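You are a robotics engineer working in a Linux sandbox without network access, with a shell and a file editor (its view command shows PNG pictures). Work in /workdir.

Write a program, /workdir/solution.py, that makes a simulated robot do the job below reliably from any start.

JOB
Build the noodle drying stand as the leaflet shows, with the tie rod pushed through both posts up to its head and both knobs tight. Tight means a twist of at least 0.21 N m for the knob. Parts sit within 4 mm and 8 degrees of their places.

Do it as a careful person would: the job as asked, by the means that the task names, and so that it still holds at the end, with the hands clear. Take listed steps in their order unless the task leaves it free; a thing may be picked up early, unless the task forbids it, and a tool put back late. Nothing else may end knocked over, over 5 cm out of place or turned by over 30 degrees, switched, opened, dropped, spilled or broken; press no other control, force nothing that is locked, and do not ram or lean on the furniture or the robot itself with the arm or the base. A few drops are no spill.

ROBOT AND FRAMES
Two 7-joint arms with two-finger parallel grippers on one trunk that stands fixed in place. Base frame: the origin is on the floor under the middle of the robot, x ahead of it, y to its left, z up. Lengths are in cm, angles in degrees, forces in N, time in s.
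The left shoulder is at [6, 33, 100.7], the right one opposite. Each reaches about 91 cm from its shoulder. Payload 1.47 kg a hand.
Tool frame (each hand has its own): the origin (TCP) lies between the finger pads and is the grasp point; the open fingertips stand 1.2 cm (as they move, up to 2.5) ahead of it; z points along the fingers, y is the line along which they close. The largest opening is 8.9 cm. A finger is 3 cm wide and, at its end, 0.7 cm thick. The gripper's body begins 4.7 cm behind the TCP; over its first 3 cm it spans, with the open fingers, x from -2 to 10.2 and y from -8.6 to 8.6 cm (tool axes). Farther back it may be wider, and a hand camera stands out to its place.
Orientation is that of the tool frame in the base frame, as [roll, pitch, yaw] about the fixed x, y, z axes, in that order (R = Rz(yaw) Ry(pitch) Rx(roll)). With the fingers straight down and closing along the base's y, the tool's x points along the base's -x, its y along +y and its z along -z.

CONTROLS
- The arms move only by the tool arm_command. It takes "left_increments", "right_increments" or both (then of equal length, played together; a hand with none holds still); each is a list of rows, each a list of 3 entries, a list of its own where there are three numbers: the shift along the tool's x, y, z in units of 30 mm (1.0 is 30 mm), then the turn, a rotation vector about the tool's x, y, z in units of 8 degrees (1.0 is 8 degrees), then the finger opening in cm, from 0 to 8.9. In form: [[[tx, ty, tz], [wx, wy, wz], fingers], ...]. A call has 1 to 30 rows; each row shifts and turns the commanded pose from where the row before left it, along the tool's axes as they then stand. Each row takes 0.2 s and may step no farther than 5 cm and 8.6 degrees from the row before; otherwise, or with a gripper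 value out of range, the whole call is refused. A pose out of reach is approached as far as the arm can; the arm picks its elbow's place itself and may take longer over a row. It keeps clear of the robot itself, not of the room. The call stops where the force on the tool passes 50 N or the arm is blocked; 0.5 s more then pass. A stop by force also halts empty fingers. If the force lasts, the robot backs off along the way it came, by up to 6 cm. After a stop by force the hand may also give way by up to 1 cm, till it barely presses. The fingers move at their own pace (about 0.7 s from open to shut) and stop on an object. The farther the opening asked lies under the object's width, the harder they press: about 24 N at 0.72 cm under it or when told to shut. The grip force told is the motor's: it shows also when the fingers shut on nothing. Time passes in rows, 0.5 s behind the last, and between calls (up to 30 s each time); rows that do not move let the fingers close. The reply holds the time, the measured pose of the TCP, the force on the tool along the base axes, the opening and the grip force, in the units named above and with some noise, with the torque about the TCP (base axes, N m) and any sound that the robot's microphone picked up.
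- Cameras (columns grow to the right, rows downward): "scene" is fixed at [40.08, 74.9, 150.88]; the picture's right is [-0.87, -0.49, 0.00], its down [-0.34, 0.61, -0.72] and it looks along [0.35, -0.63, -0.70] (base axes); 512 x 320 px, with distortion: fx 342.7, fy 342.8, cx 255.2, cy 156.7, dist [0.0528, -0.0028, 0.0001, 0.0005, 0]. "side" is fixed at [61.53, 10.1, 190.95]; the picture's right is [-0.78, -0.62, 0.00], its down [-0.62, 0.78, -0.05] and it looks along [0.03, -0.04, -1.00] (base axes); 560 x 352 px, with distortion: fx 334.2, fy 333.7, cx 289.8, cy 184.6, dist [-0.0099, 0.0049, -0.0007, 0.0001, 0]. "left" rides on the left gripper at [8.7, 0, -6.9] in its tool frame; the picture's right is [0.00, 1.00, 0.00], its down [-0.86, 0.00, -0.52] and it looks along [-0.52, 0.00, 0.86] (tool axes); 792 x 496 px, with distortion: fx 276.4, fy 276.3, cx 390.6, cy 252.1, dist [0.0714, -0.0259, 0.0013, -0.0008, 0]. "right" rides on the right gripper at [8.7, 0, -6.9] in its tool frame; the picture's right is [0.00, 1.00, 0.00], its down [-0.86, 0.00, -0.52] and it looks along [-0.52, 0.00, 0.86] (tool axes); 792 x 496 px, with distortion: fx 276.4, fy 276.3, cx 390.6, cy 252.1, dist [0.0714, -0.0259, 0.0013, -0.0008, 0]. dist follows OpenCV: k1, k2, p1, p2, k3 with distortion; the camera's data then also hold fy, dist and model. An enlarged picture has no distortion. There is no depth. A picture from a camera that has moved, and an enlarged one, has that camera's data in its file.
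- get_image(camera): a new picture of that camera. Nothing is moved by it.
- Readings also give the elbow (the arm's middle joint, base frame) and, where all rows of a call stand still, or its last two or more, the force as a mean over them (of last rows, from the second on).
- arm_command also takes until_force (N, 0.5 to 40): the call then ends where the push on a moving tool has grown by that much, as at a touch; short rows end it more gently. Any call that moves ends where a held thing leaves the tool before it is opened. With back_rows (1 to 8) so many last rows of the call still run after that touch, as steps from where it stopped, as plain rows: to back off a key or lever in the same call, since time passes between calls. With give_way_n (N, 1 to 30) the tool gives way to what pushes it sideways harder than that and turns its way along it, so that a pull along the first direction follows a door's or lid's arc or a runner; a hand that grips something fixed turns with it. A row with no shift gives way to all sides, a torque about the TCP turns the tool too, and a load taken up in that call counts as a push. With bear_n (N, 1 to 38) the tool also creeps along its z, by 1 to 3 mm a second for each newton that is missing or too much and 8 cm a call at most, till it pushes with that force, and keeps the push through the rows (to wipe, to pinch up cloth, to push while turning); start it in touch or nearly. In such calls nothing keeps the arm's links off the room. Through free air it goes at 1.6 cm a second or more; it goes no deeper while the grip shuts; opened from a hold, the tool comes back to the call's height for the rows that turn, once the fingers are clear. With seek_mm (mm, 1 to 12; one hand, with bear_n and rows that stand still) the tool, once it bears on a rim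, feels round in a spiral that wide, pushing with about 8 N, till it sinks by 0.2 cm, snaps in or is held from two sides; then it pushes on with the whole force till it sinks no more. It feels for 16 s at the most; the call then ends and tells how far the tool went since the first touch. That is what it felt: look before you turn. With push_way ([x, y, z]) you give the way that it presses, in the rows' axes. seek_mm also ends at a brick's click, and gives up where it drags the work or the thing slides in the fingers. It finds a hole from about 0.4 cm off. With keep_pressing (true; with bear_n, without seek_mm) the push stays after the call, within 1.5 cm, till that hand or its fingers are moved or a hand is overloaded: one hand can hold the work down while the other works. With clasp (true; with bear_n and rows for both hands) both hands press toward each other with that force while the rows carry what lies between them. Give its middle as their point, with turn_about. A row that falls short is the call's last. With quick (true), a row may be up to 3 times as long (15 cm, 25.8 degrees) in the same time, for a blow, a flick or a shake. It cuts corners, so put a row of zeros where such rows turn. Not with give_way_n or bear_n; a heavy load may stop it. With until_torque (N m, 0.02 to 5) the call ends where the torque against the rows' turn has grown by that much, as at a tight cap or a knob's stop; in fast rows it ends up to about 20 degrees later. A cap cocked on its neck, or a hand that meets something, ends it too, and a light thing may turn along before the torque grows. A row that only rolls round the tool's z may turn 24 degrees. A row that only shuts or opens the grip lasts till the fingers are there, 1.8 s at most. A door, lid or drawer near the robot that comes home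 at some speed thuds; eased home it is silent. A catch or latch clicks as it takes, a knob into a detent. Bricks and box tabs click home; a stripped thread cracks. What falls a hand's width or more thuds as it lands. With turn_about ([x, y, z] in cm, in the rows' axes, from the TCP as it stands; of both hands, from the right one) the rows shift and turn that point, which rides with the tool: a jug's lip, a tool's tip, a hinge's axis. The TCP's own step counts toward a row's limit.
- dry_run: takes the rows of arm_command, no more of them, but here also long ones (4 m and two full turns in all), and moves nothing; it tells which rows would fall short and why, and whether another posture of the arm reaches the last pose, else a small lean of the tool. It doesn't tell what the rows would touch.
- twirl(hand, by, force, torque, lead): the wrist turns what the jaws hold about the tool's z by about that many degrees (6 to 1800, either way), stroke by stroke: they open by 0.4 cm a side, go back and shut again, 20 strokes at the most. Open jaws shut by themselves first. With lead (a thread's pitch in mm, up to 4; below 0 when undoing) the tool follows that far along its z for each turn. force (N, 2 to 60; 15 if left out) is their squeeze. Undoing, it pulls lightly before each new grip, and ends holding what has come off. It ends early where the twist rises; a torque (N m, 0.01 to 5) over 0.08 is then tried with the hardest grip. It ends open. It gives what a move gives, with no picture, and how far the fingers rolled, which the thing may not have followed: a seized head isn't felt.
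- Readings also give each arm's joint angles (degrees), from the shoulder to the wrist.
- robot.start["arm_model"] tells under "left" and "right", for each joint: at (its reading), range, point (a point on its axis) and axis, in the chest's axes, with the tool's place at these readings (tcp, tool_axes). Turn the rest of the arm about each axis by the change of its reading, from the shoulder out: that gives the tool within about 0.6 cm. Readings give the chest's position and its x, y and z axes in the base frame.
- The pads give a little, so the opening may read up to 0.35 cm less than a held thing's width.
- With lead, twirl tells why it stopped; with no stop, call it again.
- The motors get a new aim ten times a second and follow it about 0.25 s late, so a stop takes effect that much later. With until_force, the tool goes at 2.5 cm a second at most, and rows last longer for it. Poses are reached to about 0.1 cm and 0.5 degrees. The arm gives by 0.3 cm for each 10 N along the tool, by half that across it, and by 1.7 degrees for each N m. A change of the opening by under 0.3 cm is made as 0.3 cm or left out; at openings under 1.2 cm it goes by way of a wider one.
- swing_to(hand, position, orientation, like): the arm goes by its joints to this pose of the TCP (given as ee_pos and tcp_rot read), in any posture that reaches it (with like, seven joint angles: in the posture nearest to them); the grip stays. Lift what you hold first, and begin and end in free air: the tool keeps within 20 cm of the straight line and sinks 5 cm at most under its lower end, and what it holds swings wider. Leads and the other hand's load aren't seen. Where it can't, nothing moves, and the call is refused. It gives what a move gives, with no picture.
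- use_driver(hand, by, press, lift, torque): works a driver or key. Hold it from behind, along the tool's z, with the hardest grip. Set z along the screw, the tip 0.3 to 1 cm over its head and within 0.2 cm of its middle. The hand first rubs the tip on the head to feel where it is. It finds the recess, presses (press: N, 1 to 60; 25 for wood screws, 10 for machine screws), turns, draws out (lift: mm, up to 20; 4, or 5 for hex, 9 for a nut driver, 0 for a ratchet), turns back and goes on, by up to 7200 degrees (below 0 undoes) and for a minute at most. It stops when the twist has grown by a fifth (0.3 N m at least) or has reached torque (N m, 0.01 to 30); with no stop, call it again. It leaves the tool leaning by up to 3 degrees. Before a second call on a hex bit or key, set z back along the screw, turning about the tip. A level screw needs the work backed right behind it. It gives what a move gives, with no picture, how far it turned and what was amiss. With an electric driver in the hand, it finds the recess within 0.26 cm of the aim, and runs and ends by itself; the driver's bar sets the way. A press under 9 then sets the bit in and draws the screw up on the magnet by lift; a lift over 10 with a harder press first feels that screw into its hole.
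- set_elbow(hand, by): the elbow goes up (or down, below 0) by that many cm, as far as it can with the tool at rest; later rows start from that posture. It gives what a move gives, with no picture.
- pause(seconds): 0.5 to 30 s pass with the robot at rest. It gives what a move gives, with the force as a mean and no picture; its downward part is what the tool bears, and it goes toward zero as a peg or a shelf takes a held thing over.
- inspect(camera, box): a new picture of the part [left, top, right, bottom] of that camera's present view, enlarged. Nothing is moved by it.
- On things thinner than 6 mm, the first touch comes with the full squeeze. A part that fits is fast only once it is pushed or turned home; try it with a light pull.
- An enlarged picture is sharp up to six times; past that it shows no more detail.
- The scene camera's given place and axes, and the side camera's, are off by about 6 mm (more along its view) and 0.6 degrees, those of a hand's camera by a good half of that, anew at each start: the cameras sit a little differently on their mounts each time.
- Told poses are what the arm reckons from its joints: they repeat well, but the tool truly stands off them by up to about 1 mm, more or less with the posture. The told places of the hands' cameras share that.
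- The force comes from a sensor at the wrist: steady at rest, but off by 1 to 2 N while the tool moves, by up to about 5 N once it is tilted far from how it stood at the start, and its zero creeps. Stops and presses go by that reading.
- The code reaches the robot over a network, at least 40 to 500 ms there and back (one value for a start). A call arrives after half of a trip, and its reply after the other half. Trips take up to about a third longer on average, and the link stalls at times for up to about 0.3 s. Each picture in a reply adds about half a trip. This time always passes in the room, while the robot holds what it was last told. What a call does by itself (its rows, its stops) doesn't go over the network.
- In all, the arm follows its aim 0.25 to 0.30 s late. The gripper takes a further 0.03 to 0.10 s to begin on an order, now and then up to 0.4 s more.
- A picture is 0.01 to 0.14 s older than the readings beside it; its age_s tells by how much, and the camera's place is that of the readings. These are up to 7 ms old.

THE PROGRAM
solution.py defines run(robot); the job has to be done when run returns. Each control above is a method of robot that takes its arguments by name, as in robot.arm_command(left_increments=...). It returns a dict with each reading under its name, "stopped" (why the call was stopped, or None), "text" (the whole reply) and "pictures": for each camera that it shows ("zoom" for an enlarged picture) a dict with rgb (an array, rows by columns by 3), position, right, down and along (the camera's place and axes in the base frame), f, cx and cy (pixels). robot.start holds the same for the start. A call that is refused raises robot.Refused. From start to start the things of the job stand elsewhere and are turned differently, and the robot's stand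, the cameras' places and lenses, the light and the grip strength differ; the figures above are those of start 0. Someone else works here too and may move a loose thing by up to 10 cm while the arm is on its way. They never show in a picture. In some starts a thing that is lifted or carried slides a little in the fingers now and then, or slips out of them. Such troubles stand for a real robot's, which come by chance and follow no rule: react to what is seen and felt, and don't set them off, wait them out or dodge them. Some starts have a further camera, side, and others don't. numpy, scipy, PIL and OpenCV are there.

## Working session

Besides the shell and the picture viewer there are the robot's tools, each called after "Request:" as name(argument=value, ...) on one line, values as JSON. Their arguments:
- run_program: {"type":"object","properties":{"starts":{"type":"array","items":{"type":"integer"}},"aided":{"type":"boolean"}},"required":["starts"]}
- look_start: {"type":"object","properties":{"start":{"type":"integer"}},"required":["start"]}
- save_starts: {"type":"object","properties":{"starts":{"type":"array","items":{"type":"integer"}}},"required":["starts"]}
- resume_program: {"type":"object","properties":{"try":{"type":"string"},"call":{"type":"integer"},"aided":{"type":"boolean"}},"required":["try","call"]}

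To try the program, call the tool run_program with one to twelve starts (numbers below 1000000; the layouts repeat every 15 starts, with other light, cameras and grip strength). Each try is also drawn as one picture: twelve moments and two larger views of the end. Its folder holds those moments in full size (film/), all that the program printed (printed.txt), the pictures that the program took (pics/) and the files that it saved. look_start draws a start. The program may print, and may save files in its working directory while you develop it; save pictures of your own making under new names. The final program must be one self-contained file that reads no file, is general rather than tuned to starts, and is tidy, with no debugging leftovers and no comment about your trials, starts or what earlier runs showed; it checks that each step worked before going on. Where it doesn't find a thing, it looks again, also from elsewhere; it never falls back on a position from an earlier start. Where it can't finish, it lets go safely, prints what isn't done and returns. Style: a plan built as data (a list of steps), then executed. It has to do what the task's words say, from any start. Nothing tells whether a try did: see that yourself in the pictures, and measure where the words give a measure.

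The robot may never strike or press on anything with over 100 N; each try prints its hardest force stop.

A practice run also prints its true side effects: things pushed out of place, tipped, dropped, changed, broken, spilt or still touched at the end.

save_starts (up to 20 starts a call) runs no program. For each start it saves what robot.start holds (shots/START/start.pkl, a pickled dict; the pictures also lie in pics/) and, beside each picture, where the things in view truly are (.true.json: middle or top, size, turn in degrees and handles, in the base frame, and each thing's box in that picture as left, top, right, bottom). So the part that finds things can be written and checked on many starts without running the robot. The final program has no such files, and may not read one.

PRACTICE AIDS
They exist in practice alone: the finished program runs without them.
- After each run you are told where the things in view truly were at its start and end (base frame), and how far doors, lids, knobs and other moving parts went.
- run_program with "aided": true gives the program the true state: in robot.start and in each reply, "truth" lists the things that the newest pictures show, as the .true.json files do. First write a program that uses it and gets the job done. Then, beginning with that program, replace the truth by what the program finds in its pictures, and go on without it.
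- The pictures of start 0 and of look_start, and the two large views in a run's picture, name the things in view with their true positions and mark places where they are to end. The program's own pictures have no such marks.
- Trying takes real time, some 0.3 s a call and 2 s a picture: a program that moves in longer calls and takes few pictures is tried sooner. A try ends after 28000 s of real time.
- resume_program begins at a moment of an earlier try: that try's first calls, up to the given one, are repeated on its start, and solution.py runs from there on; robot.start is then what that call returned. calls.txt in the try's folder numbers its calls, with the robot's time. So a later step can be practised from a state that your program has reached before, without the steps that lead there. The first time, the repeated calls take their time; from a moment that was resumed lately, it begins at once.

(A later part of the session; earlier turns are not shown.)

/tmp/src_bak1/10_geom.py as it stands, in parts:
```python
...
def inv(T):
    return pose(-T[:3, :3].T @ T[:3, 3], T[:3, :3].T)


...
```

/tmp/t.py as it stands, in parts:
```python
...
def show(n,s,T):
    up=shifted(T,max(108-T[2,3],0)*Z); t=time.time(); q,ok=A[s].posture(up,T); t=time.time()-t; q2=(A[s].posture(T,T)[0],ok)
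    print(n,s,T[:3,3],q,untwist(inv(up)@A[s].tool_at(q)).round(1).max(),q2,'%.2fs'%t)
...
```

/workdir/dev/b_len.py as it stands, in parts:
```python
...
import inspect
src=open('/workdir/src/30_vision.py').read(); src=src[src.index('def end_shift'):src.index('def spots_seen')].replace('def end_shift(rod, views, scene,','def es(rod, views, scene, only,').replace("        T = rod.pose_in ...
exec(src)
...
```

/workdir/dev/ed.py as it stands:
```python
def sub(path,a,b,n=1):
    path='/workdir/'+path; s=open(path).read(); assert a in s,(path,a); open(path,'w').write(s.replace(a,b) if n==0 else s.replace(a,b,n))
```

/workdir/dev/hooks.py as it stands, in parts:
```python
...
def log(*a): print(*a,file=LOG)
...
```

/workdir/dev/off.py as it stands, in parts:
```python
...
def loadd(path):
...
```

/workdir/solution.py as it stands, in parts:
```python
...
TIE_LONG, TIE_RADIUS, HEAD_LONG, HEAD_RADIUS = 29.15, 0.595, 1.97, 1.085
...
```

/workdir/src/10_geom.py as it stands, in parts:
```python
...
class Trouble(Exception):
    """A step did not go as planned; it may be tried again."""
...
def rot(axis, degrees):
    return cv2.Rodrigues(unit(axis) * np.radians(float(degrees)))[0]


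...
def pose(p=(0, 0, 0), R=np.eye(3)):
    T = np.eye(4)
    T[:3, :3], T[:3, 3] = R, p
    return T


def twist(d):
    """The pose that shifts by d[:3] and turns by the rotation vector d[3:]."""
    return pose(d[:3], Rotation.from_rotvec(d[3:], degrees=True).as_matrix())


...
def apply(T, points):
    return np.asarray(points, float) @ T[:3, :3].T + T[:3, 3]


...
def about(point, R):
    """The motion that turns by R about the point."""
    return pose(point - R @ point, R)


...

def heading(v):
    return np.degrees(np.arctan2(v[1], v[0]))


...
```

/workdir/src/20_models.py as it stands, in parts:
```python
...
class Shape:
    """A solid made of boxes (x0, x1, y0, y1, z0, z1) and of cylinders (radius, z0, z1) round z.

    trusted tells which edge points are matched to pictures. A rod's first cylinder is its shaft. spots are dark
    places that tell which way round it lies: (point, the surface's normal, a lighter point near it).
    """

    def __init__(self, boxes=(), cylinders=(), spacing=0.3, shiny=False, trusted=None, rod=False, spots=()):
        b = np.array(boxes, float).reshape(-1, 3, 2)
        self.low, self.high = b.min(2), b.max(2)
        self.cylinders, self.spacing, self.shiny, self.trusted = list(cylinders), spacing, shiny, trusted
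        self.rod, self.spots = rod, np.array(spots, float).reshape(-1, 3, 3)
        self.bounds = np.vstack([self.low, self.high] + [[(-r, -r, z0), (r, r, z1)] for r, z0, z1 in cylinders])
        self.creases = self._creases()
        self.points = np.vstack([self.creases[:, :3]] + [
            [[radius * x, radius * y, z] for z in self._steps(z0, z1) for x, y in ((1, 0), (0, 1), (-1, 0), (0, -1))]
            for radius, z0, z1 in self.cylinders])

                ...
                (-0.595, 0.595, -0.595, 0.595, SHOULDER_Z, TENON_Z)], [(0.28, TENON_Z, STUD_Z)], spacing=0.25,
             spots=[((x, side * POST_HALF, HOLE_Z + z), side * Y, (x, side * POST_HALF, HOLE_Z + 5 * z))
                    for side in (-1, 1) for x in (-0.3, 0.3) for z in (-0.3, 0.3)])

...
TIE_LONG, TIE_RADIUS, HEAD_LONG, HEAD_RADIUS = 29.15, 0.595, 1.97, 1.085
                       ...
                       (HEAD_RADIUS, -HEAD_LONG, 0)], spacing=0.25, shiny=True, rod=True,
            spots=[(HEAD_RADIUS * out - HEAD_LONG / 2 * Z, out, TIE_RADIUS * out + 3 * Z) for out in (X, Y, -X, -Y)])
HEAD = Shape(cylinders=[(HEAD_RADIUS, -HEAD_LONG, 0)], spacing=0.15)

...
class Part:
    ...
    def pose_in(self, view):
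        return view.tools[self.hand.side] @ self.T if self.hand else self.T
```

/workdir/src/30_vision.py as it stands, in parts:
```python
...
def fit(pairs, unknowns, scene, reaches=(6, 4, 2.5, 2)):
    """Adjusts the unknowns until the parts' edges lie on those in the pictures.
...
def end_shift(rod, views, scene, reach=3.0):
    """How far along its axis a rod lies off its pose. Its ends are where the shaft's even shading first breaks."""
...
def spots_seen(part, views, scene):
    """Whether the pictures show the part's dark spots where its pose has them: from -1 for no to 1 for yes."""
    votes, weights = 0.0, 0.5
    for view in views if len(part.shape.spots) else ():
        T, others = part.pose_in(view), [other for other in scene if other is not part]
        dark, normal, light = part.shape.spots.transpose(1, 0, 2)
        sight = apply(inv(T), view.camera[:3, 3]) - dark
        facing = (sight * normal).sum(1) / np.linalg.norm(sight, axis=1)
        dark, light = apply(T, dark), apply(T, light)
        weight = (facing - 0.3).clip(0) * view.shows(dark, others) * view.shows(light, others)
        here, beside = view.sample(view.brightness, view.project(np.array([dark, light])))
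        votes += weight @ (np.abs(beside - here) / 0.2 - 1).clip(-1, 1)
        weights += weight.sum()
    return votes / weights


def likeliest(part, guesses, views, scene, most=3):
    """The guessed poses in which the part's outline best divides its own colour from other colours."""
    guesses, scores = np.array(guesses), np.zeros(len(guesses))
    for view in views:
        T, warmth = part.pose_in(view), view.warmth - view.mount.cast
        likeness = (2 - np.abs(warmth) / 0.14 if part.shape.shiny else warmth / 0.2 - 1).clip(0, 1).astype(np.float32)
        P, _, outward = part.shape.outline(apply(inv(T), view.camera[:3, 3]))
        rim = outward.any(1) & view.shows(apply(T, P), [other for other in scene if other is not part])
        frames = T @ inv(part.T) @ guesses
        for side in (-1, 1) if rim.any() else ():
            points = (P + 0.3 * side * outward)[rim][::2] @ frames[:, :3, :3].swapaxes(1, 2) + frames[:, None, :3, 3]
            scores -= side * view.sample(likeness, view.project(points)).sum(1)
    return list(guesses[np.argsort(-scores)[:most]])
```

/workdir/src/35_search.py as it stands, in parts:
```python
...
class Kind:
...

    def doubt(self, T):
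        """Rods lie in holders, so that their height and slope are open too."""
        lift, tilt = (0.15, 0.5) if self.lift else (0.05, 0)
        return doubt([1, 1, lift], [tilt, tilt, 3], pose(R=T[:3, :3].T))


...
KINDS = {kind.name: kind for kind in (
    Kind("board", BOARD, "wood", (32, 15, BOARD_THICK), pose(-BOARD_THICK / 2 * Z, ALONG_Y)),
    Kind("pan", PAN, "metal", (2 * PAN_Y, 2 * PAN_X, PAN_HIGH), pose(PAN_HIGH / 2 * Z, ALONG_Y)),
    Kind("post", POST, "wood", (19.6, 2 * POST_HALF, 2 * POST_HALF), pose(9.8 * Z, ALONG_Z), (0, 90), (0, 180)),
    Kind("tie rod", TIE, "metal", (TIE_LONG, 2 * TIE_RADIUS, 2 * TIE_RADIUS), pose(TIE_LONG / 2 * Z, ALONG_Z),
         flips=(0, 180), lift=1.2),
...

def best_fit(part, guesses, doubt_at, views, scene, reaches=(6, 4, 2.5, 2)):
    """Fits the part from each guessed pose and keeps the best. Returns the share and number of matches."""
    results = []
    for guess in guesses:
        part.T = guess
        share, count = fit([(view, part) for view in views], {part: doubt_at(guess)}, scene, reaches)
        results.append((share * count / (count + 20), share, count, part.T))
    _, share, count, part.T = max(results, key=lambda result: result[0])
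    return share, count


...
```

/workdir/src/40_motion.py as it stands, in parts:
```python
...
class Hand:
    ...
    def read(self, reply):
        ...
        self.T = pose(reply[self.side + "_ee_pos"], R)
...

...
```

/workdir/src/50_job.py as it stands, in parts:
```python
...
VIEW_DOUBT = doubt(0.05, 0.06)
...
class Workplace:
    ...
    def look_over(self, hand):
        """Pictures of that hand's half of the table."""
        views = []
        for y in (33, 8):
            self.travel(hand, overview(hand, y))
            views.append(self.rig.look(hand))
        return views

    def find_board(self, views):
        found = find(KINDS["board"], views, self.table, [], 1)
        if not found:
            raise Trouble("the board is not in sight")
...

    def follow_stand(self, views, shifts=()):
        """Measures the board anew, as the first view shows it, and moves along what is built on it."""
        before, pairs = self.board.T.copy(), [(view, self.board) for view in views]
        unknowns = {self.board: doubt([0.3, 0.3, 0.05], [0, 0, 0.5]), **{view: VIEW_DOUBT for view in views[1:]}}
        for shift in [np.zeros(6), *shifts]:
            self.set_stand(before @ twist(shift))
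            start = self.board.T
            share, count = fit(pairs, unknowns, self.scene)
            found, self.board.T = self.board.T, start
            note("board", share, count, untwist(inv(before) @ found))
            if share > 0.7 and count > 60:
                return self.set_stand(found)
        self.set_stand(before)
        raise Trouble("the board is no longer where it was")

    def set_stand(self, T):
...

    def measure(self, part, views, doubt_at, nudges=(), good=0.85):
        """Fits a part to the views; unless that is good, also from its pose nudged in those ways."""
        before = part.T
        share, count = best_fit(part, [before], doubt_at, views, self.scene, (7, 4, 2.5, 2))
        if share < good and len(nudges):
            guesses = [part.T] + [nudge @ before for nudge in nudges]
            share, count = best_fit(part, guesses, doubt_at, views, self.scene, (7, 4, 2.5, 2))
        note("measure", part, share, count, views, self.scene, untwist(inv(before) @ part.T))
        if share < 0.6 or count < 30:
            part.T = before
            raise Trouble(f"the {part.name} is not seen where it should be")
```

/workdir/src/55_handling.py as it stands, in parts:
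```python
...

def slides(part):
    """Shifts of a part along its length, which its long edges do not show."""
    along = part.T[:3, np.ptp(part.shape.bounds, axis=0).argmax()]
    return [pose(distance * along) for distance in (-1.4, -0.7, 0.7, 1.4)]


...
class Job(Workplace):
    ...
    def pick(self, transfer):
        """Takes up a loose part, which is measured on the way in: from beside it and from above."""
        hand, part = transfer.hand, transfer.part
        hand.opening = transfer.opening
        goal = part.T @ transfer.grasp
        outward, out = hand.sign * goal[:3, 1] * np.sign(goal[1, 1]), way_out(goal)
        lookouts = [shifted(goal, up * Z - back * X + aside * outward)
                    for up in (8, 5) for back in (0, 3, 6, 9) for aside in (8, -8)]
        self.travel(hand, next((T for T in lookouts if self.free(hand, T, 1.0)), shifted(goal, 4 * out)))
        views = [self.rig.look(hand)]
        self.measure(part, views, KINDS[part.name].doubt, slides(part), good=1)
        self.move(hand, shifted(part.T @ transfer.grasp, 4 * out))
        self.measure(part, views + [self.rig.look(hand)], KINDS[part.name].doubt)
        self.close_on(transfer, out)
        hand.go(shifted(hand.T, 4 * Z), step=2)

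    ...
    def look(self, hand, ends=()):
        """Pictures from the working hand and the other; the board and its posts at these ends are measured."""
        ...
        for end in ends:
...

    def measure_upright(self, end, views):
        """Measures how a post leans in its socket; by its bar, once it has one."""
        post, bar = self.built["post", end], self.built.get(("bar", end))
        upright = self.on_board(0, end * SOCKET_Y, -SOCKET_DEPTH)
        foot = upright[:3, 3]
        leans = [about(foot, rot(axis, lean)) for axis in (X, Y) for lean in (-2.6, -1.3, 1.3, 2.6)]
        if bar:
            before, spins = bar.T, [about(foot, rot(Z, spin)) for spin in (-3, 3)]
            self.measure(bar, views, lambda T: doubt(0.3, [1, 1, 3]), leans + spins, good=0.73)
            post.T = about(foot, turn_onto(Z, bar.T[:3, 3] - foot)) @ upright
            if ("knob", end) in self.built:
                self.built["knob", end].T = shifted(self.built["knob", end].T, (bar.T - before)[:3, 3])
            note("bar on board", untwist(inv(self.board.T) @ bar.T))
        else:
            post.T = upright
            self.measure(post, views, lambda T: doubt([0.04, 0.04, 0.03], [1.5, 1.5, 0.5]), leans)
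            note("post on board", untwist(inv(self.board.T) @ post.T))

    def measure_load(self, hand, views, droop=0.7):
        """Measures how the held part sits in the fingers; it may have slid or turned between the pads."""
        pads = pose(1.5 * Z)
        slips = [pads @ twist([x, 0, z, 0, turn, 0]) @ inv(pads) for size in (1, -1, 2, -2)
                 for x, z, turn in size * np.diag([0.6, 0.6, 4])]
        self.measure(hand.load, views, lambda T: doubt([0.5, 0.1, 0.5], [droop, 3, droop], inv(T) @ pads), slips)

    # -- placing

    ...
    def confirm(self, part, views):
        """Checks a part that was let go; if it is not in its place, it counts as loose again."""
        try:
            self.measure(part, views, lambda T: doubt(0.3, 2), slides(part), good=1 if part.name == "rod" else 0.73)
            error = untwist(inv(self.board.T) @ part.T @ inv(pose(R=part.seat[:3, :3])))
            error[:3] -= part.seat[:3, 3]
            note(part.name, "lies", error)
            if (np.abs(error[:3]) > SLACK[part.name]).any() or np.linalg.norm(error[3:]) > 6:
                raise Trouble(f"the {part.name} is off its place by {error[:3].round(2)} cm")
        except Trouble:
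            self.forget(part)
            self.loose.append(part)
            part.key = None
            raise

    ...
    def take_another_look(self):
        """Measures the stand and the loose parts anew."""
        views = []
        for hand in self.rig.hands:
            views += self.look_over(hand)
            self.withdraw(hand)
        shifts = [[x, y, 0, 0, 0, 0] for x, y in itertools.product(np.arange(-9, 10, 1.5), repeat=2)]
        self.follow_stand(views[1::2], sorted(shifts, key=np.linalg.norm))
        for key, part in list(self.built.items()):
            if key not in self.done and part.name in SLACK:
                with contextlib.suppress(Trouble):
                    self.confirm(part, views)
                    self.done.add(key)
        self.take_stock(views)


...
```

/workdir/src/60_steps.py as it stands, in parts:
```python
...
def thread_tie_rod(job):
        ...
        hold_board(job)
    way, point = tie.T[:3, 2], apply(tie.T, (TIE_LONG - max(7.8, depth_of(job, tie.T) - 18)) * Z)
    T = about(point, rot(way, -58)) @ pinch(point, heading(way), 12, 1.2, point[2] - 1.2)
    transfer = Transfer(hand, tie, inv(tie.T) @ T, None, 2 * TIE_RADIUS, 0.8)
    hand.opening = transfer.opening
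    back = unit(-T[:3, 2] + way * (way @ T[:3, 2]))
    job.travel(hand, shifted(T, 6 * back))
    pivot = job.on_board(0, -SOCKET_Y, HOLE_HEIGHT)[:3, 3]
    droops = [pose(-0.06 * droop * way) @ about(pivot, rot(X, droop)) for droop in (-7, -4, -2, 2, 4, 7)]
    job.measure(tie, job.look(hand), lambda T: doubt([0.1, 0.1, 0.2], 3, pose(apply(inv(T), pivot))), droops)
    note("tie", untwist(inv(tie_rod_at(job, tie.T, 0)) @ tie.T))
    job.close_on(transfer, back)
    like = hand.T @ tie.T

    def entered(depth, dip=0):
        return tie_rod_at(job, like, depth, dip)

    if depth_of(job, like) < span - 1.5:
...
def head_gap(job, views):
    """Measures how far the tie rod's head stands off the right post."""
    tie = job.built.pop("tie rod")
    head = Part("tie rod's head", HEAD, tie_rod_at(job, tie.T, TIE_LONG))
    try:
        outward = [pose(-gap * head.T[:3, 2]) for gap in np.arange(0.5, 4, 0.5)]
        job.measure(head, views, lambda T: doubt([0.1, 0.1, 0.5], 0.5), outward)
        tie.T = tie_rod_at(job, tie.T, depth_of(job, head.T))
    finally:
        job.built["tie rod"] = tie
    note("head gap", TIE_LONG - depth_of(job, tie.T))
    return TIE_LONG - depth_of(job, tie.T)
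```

```bash
cd /workdir; cat > dev/b_spot.py <<'E'
import sys; sys.path.insert(0,'/workdir/dev')
from off import *
for name,alt in (('post',pose(R=rot(Z,90))),('tierod',pose([0,0,TIE_LONG-1],rot(X,180)))):
  res=collections.defaultdict(list)
  for f in sorted(glob.glob(f'/workdir/runs/03[23]*/dbg_*_{name}.pkl')):
    V,S,p,tr=loadd(f); T=p.pose_in(V[-1])
    kind='held' if p.hand else 'built' if (T[2,2]>0.9 if name=='post' else T[2,3]>80) else 'loose%d'%len(V)
    a=spots_seen(p,V,S); p.T=p.T@alt; b=spots_seen(p,V,S)
    res[kind].append((a,b,f[14:],abs(T[2,1])))
  for k,r in res.items():
    a=np.array([x[:2] for x in r]); print(name,k,len(r),'own',np.percentile(a[:,0],[5,25,50]).round(2),'other',np.percentile(a[:,1],[50,75,95]).round(2), 'hole up',sum(x[3]>0.7 for x in r))
    for x in [x for x in r if x[0]-x[1]<0.3][:8]: print('    ',np.round(x[:2],2),x[2])
E
python3 dev/b_spot.py
```

```text
post loose1 35 own [-0.12  0.03  0.08] other [-0.62 -0.59 -0.4 ] hole up 1
     [0.02 0.  ] 032_start4/dbg_065_post.pkl
     [-0.4  -0.66] 032_start4/dbg_090_post.pkl
     [-0.74  0.06] 033_start9/dbg_083_post.pkl
post loose2 34 own [0.01 0.04 0.08] other [-0.66 -0.64 -0.37] hole up 1
     [0.02 0.  ] 032_start4/dbg_067_post.pkl
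     [-0.81  0.07] 033_start9/dbg_085_post.pkl
post held 32 own [0.39 0.61 0.64] other [-0.16 -0.05  0.09] hole up 0
     [-0.32  0.53] 033_start9/dbg_093_post.pkl
post built 130 own [0. 0. 0.] other [-0.59 -0.51  0.  ] hole up 0
     [0. 0.] 032_start1/dbg_181_post.pkl
     [0. 0.] 032_start1/dbg_185_post.pkl
     [0. 0.] 032_start2/dbg_199_post.pkl
     [0. 0.] 032_start2/dbg_203_post.pkl
     [0. 0.] 032_start5/dbg_203_post.pkl
     [0. 0.] 032_start5/dbg_207_post.pkl
     [0. 0.] 032_start5/dbg_212_post.pkl
     [0. 0.] 032_start5/dbg_215_post.pkl
post loose4 13 own [-0.81 -0.34  0.41] other [-0.69 -0.68 -0.55] hole up 0
     [-0.82 -0.86] 032_start2/dbg_098_post.pkl
     [-0.81 -0.86] 032_start4/dbg_104_post.pkl
     [-0.34 -0.37] 032_start5/dbg_075_post.pkl
     [-0.4  -0.68] 033_start5/dbg_115_post.pkl
tierod loose1 24 own [0. 0. 0.] other [0.05 0.08 0.11] hole up 0
     [ 0.   -0.03] 032_start1/dbg_110_tierod.pkl
     [0.  0.1] 032_start2/dbg_128_tierod.pkl
     [0.   0.05] 032_start5/dbg_129_tierod.pkl
     [0.   0.08] 033_start0/dbg_104_tierod.pkl
     [0.   0.07] 033_start10/dbg_105_tierod.pkl
     [0.   0.05] 033_start10/dbg_138_tierod.pkl
     [0.   0.11] 033_start11/dbg_104_tierod.pkl
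     [0.   0.05] 033_start12/dbg_105_tierod.pkl
tierod loose2 24 own [0. 0. 0.] other [0.07 0.1  0.15] hole up 0
     [0.   0.08] 032_start1/dbg_112_tierod.pkl
     [0.   0.16] 032_start2/dbg_130_tierod.pkl
     [0.   0.05] 032_start5/dbg_131_tierod.pkl
     [0.   0.11] 033_start0/dbg_106_tierod.pkl
     [0.   0.07] 033_start10/dbg_107_tierod.pkl
     [0.   0.04] 033_start10/dbg_140_tierod.pkl
     [0.  0.1] 033_start11/dbg_106_tierod.pkl
     [0.  0.1] 033_start12/dbg_107_tierod.pkl
tierod held 51 own [0. 0. 0.] other [0.16 0.26 0.4 ] hole up 0
     [0.   0.05] 032_start1/dbg_120_tierod.pkl
     [0.   0.11] 032_start1/dbg_123_tierod.pkl
     [0.   0.02] 032_start1/dbg_149_tierod.pkl
     [0.   0.03] 032_start2/dbg_138_tierod.pkl
     [0.   0.15] 032_start2/dbg_165_tierod.pkl
     [0.   0.12] 032_start2/dbg_168_tierod.pkl
     [0.  0.2] 032_start5/dbg_139_tierod.pkl
     [0.   0.06] 032_start5/dbg_142_tierod.pkl
tierod built 34 own [0. 0. 0.] other [0.18 0.24 0.45] hole up 0
     [0.   0.24] 032_start1/dbg_141_tierod.pkl
     [0.  0.2] 032_start2/dbg_157_tierod.pkl
     [0.   0.14] 032_start5/dbg_164_tierod.pkl
     [0.   0.06] 033_start0/dbg_136_tierod.pkl
     [0.   0.17] 033_start10/dbg_168_tierod.pkl
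     [0.   0.42] 033_start10/dbg_222_tierod.pkl
     [0.   0.47] 033_start10/dbg_260_tierod.pkl
     [0.   0.47] 033_start10/dbg_298_tierod.pkl
tierod loose4 22 own [0.16 0.43 0.8 ] other [0.07 0.16 0.59] hole up 0
     [0.16 0.28] 033_start14/dbg_138_tierod.pkl
     [0.32 0.19] 033_start14/dbg_163_tierod.pkl
     [0.29 0.01] 033_start14/dbg_188_tierod.pkl
     [0.24 0.05] 033_start14/dbg_213_tierod.pkl
     [0.25 0.62] 033_start8/dbg_140_tierod.pkl
     [0.16 0.61] 033_start8/dbg_165_tierod.pkl
```

```bash
cd /workdir; grep -l 'left the tool' runs/*/log.txt runs/*/printed.txt runs/*/calls.txt 2>/dev/null; for f in $(grep -l 'left the tool' runs/*/log.txt); do echo $f; grep -B3 -m1 'left the tool' $f | sed -e 's/ f \[.*gap/ gap/' -e 's/ q \[[^]]*\]//' -e 's/  */ /g' | cut -c1-150; done; grep -h "left the tool" runs/008*/*.txt | head -3 | cut -c1-300; cat runs/03[0-3]*/log.txt | grep -c 'until_force.: 5}' 
```

```text
runs/008_start0/log.txt
runs/032_start1/log.txt
runs/033_start9/log.txt
runs/008_start0/printed.txt
runs/008_start0/log.txt
 #61 104s arm_c r [ 68.23 -19.55 76.81] gap 3.26 {'until_force': 6} 
 #62 104s arm_c r [ 68.24 -19.48 76.84] gap 3.26 
 #63 106s arm_c r [ 68.26 -19.44 76.85] gap 2.21 
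 #64 107s arm_c r [ 66.07 -19.36 85.81] gap 0.0 stopped in row 6 (right hand): the held thing left the tool; the commanded pose is now the measured on
runs/032_start1/log.txt
 #205 404s arm_c r [ 64.34 -38.57 77.17] gap 3.43 6 {'until_force': 5} 
 #206 405s arm_c r [ 64.33 -38.56 77.15] gap 2.4 1 
 #207 407s arm_c r [ 64.32 -38.49 81.24] gap 2.4 3 
 #208 408s arm_c r [ 66.98 -29.18 90.41] gap 0.0 8 ['stopped in row 4 (right hand): the held thing left the tool; the commanded pose is now the measur
runs/033_start9/log.txt
 #111 231s arm_c r [ 63.43 -46.54 80.47] gap 2.4 1 
 #112 234s arm_c r [ 63.5 -46.43 77.95] gap 2.4 5 {'until_force': 5} 
 #113 235s arm_c r [ 63.5 -46.44 77.94] gap 1.2 1 
 #114 237s arm_c r [ 63.49 -46.43 81.97] gap 0.0 2 ['stopped in row 2 (right hand): the held thing left the tool; the commanded pose is now the measur
  #64 107s arm_c r [ 66.07 -19.36  85.81] f [0.1 0.3 0.3] tq [-0.03  0.02 -0.01] gap 0.0 q [ 153  -38 -131   99  -40   50   35]  stopped in row 6 (right hand): the held thing left the tool; the commanded pose is now the measured one ['stopped in row 6 (right hand): the held thing left the tool; the 
<run_path>.Trouble: the right hand was stopped: stopped in row 6 (right hand): the held thing left the tool; the commanded pose is now the measured one
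<run_path>.Trouble: the right hand was stopped: stopped in row 6 (right hand): the held thing left the tool; the commanded pose is now the measured one
209
```

```bash
cd /workdir; python3 - <<'E'
import glob,re,numpy as np
# first in-hand measurement after each pick: how far had the part shifted
for f in sorted(glob.glob('runs/03[23]*/log.txt')):
    L=open(f).read().split('\n'); out=[]; step=''
    for i,l in enumerate(L):
        if l.startswith('====='): step=l[6:16]; first=True
        if l.startswith('* aim error') and first:
            first=False; m=L[i-1]; v=re.search(r'\[([^]]*)\]',m).group(1).split(); v=np.array(v,float)
            if 'tie' not in step and (np.abs(v[:3]).max()>0.45 or np.abs(v[3:]).max()>2): out.append((step,v.round(1).tolist()))
    print(f[5:16],out)
E
```

```text
032_start1/ []
032_start2/ []
032_start4/ []
032_start5/ [('flour pan ', [-0.1, 0.1, -0.2, -0.6, -3.2, 0.0])]
033_start0/ []
033_start10 []
033_start11 []
033_start12 []
033_start13 []
033_start14 []
033_start4/ [('left post ', [0.7, 0.0, -0.0, 0.3, -2.6, 0.3])]
033_start5/ []
033_start6/ [('flour pan ', [0.0, -0.1, -0.3, -0.7, -3.8, -0.4])]
033_start7/ []
033_start8/ [('right knob', [-0.0, 0.0, 0.0, 2.0, 0.6, 0.0])]
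033_start9/ []
```

```bash
cd /workdir; python3 - <<'E'
import sys; sys.path.insert(0,'dev')
from ed import sub
g='src/10_geom.py'
sub(g,'''def heading(v):''','''def nudges(frame, shifts=(0, 0, 0), turns=(0, 0, 0), step=0.4):
    """The motions on a grid that reaches so far along and about the frame's axes."""
    ticks = [np.linspace(-reach, reach, 2 * round(reach / size) + 1)
             for reaches, size in ((shifts, step), (turns, 3.75 * step)) for reach in reaches]
    back = inv(frame)
    return (frame @ twist(d) @ back for d in itertools.product(*ticks))


def heading(v):''')
m='src/20_models.py'
sub(m,'''spots are dark
    places that tell which way round it lies: (point, the surface's normal, a lighter point near it).''','''spots are dark
    places that tell which way round it lies: the point, its normal, a lighter point, and their least log contrast.''')
sub(m,"self.rod, self.spots = rod, np.array(spots, float).reshape(-1, 3, 3)","self.rod, self.spots = rod, [np.array(column) for column in zip(*spots)]")
sub(m,"HOLE_Z + 5 * z))\n","HOLE_Z + 5 * z), 0.2)\n")
sub(m,"            spots=[(HEAD_RADIUS * out - HEAD_LONG / 2 * Z, out, TIE_RADIUS * out + 3 * Z) for out in (X, Y, -X, -Y)])","            spots=[(HEAD_RADIUS * out - HEAD_LONG / 2 * Z, out, TIE_RADIUS * out + 3 * Z, 0.5)\n                   for out in (X, Y, -X, -Y)])")
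sub(m,"-HEAD_LONG, 0)], spacing=0.15)","-HEAD_LONG, 0)], spacing=0.15, shiny=True)")
v='src/30_vision.py'
sub(v,"views if len(part.shape.spots) else ()","views if part.shape.spots else ()")
sub(v,"dark, normal, light = part.shape.spots.transpose(1, 0, 2)","dark, normal, light, contrast = part.shape.spots")
sub(v,"(np.abs(beside - here) / 0.2 - 1)","((beside - here) / contrast - 1)")
s='src/35_search.py'
sub(s,'''        results.append((share * count / (count + 20), share, count, part.T))
''','''        if part.shape.rod:
            part.T = part.T @ pose(end_shift(part, views, scene) * Z)
        merit = share * count / (count + 20) + 0.2 * spots_seen(part, views, scene)
        results.append((merit, share, count, part.T))
''')
j='src/50_job.py'
sub(j,'''    def follow_stand(self, views, shifts=()):
        """Measures the board anew, as the first view shows it, and moves along what is built on it."""
        before, pairs = self.board.T.copy(), [(view, self.board) for view in views]
        unknowns = {self.board: doubt([0.3, 0.3, 0.05], [0, 0, 0.5]), **{view: VIEW_DOUBT for view in views[1:]}}
        for shift in [np.zeros(6), *shifts]:
            self.set_stand(before @ twist(shift))
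            start = self.board.T
            share, count = fit(pairs, unknowns, self.scene)
            found, self.board.T = self.board.T, start
''','''    def follow_stand(self, views, reach=2.0):
        """Measures the board anew, as the first view shows it, and moves along what is built on it."""
        before, pairs = self.board.T.copy(), [(view, self.board) for view in views]
        unknowns = {self.board: doubt([0.3, 0.3, 0.05], [0, 0, 0.5]), **{view: VIEW_DOUBT for view in views[1:]}}

        def guesses():
            yield before
            self.set_stand(before)
            motions = nudges(before, (reach, reach, 0), (0, 0, 2 * reach), max(0.4, reach / 14))
            yield from likeliest(self.board, motions, views, self.scene)

        for guess in guesses():
            self.set_stand(guess)
            start = self.board.T
            share, count = fit(pairs, unknowns, self.scene)
            found, self.board.T = self.board.T, start
''')
sub(j,'''    def measure(self, part, views, doubt_at, nudges=(), good=0.85):
        """Fits a part to the views; unless that is good, also from its pose nudged in those ways."""
        before = part.T
        share, count = best_fit(part, [before], doubt_at, views, self.scene, (7, 4, 2.5, 2))
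        if share < good and len(nudges):
            guesses = [part.T] + [nudge @ before for nudge in nudges]
            share, count = best_fit(part, guesses, doubt_at, views, self.scene, (7, 4, 2.5, 2))
''','''    def measure(self, part, views, doubt_at, motions=None, good=0.85):
        """Fits a part to the views; unless that is good, also from where the likeliest of the motions take it."""
        before = part.T
        share, count = best_fit(part, [before], doubt_at, views, self.scene)
        if share < good and motions:
            first, part.T = part.T, before
            guesses = [first] + likeliest(part, motions, views, self.scene)
            share, count = best_fit(part, guesses, doubt_at, views, self.scene)
''')
sub(s,"def best_fit(part, guesses, doubt_at, views, scene, reaches=(6, 4, 2.5, 2)):","def best_fit(part, guesses, doubt_at, views, scene):")
sub(s,"{part: doubt_at(guess)}, scene, reaches)","{part: doubt_at(guess)}, scene)")
sub(v,'''def likeliest(part, guesses, views, scene, most=3):
    """The guessed poses in which the part's outline best divides its own colour from other colours."""
    guesses, scores = np.array(guesses), np.zeros(len(guesses))
''','''def likeliest(part, motions, views, scene, most=4):
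    """Of the poses to which the motions take a part, those in which its outline best divides its colour from others."""
    guesses = np.array(list(motions)) @ part.T
    scores = np.zeros(len(guesses))
''')
h='src/55_handling.py'
sub(h,'''def slides(part):
    """Shifts of a part along its length, which its long edges do not show."""
    along = part.T[:3, np.ptp(part.shape.bounds, axis=0).argmax()]
    return [pose(distance * along) for distance in (-1.4, -0.7, 0.7, 1.4)]
''','''def slides(part, reach):
    """Small motions of a part that lies flat; up to that far along its length, which its long edges do not show."""
    spine = part.T @ KINDS[part.name].spine
    return nudges(pose(spine[:3, 3], rot(Z, heading(spine[:3, 0]))), (0 if part.shape.rod else reach, 0.8, 0), 3 * Z)
''')
sub(h,"KINDS[part.name].doubt, slides(part), good=1)","KINDS[part.name].doubt, slides(part, 6), good=0.93)")
sub(h,'''        self.measure(part, views + [self.rig.look(hand)], KINDS[part.name].doubt)
''','''        views.append(self.rig.look(hand))
        self.measure(part, views, KINDS[part.name].doubt)
        if spots_seen(part, views, self.scene) < -0.3:
            best_fit(part, KINDS[part.name].twins(part.T), KINDS[part.name].doubt, views, self.scene)
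            raise Trouble(f"the {part.name} lies another way round than it seemed")
''')
sub(s,'''    def doubt(self, T):''','''    def twins(self, T):
        """The poses in which the part fills the same box as at T."""
        return [T @ self.spine @ pose(R=rot(Z, flip) @ rot(X, roll)) @ inv(self.spine)
                for roll in self.rolls for flip in self.flips]

    def doubt(self, T):''')
sub(h,'''        leans = [about(foot, rot(axis, lean)) for axis in (X, Y) for lean in (-2.6, -1.3, 1.3, 2.6)]
        if bar:
            before, spins = bar.T, [about(foot, rot(Z, spin)) for spin in (-3, 3)]
            self.measure(bar, views, lambda T: doubt(0.3, [1, 1, 3]), leans + spins, good=0.73)
''','''        if bar:
            before = bar.T
            self.measure(bar, views, lambda T: doubt(0.3, [1, 1, 3]), nudges(upright, turns=(4, 4, 4), step=0.3), 0.73)
''')
sub(h,"[1.5, 1.5, 0.5]), leans)","[1.5, 1.5, 0.5]),\n                         nudges(upright, turns=(3, 3, 0), step=0.3))")
sub(h,'''        slips = [pads @ twist([x, 0, z, 0, turn, 0]) @ inv(pads) for size in (1, -1, 2, -2)
                 for x, z, turn in size * np.diag([0.6, 0.6, 4])]
        self.measure(hand.load, views, lambda T: doubt([0.5, 0.1, 0.5], [droop, 3, droop], inv(T) @ pads), slips)
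''','''        self.measure(hand.load, views, lambda T: doubt([0.5, 0.1, 0.5], [droop, 3, droop], inv(T) @ pads),
                     nudges(pads, (1.2, 0, 1.2), (0, 21, 0)))
''')
sub(h,'''slides(part), good=1 if part.name == "rod" else 0.73)''','''slides(part, 1.6), good=0.73)''')
sub(h,'''        shifts = [[x, y, 0, 0, 0, 0] for x, y in itertools.product(np.arange(-9, 10, 1.5), repeat=2)]
        self.follow_stand(views[1::2], sorted(shifts, key=np.linalg.norm))
''','''        self.follow_stand(views[1::2], 10)
''')
t='src/60_steps.py'
sub(t,'''    droops = [pose(-0.06 * droop * way) @ about(pivot, rot(X, droop)) for droop in (-7, -4, -2, 2, 4, 7)]
''','''    droops = nudges(pose(pivot), turns=(9, 0, 3), step=0.25)
''')
sub(t,"outward = [pose(-gap * head.T[:3, 2]) for gap in np.arange(0.5, 4, 0.5)]","outward = [pose(-gap * head.T[:3, 2]) for gap in np.arange(0, 4, 0.3)]")
E
cat > dev/b_held.py <<'E'
import sys; sys.path.insert(0,'/workdir/dev')
from off import *
def measure(part,views,scene,doubt_at,motions,good=0.85):
    before=part.T; share,count=best_fit(part,[before],doubt_at,views,scene)
    if share<good:
        first,part.T=part.T,before
        share,count=best_fit(part,[first]+likeliest(part,motions,views,scene),doubt_at,views,scene)
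    return share,count
rng=np.random.default_rng(1); pads=pose(1.5*Z)
MID={'post':[0,0,11.2],'tie rod':[0,0,13.6],'bar':[0,0,1],'knob':[0,0,1.1],'pan':[0,0,1.1],'rod':[0,0,0]}
for name in sys.argv[1:]:
  R=[]; t0=time.process_time()
  for f in sorted(glob.glob(f'/workdir/runs/033*/dbg_*_{name}.pkl')):
    V,S,p,tr=loadd(f)
    if not p.hand or not tr: continue
    big=name=='tierod'
    if big and V[0].tools['right'][1,3]>-20: d=[0,0,0,0,0,0]
    else: d=[rng.uniform(-.7,.7),0,rng.uniform(-.7,.7),0,rng.uniform(-12,12) if big else rng.uniform(-5,5),0]
    p.T=pads@twist(d)@inv(pads)@p.T; dr=2 if name=='pan' else .7
    s,c=measure(p,V,S,lambda T: doubt([0.5, 0.1, 0.5], [dr, 3, dr], inv(T) @ pads),nudges(pads,(1.2,0,1.2),(0,21,0)))
    c0=apply(p.pose_in(V[-1]),MID[p.name]); e=min((c0-t['centre'] for t in tr),key=np.linalg.norm)
    R.append((np.abs(e).max(),s,c,f[14:],e))
  a=np.array([r[:3] for r in R]); print(name,len(R),'err pct',np.percentile(a[:,0],[50,90]).round(2),'share',np.percentile(a[:,1],[0,10,50]).round(2),'cpu %.1f'%((time.process_time()-t0)/len(R)))
  for r in [r for r in R if r[0]>0.3 or r[1]<0.65][:10]: print('    %.2f %d'%r[1:3],r[3],r[4].round(2))
E
python3 dev/b_held.py tierod post pan > /tmp/o1 & python3 dev/b_held.py rod bar knob > /tmp/o2; wait; cat /tmp/o1 /tmp/o2
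```

```text
tierod 41 err pct [0.14 0.39] share [0.7  0.82 0.89] cpu 0.5
    0.92 317 033_start14/dbg_116_tierod.pkl [ 0.   -0.57  0.05]
    0.70 101 033_start4/dbg_179_tierod.pkl [ 1.54  0.28 -0.7 ]
    0.79 85 033_start6/dbg_154_tierod.pkl [0.22 0.05 0.39]
    0.87 277 033_start8/dbg_118_tierod.pkl [-0.05 -2.12  0.21]
    0.82 253 033_start8/dbg_180_tierod.pkl [-0.28 -4.83  1.28]
post 24 err pct [0.09 0.14] share [0.84 0.88 0.93] cpu 0.5
pan 21 err pct [0.11 0.18] share [0.69 0.82 1.  ] cpu 0.2
rod 40 err pct [0.17 0.98] share [0.54 0.78 0.9 ] cpu 0.5
    0.90 209 033_start0/dbg_518_rod.pkl [-0.09  0.3   0.08]
    0.61 143 033_start0/dbg_633_rod.pkl [-0.11  1.41 -0.54]
    0.54 135 033_start5/dbg_594_rod.pkl [-0.09  1.5  -0.36]
    0.87 186 033_start5/dbg_658_rod.pkl [-0.16  0.72  0.42]
    0.87 187 033_start5/dbg_662_rod.pkl [-0.12  0.77  0.35]
    0.80 157 033_start5/dbg_667_rod.pkl [ 0.08  0.94 -0.28]
    0.86 197 033_start5/dbg_670_rod.pkl [-0.02  0.16  0.3 ]
    0.62 123 033_start7/dbg_509_rod.pkl [-0.08  1.33  0.95]
    0.65 165 033_start7/dbg_584_rod.pkl [ 0.11 -1.96  0.32]
bar 19 err pct [0.08 0.12] share [0.76 0.77 0.82] cpu 0.9
knob 11 err pct [0.06 0.2 ] share [0.59 0.73 0.82] cpu 0.6
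    0.59 89 033_start5/dbg_288_knob.pkl [0.25 0.38 0.86]
```

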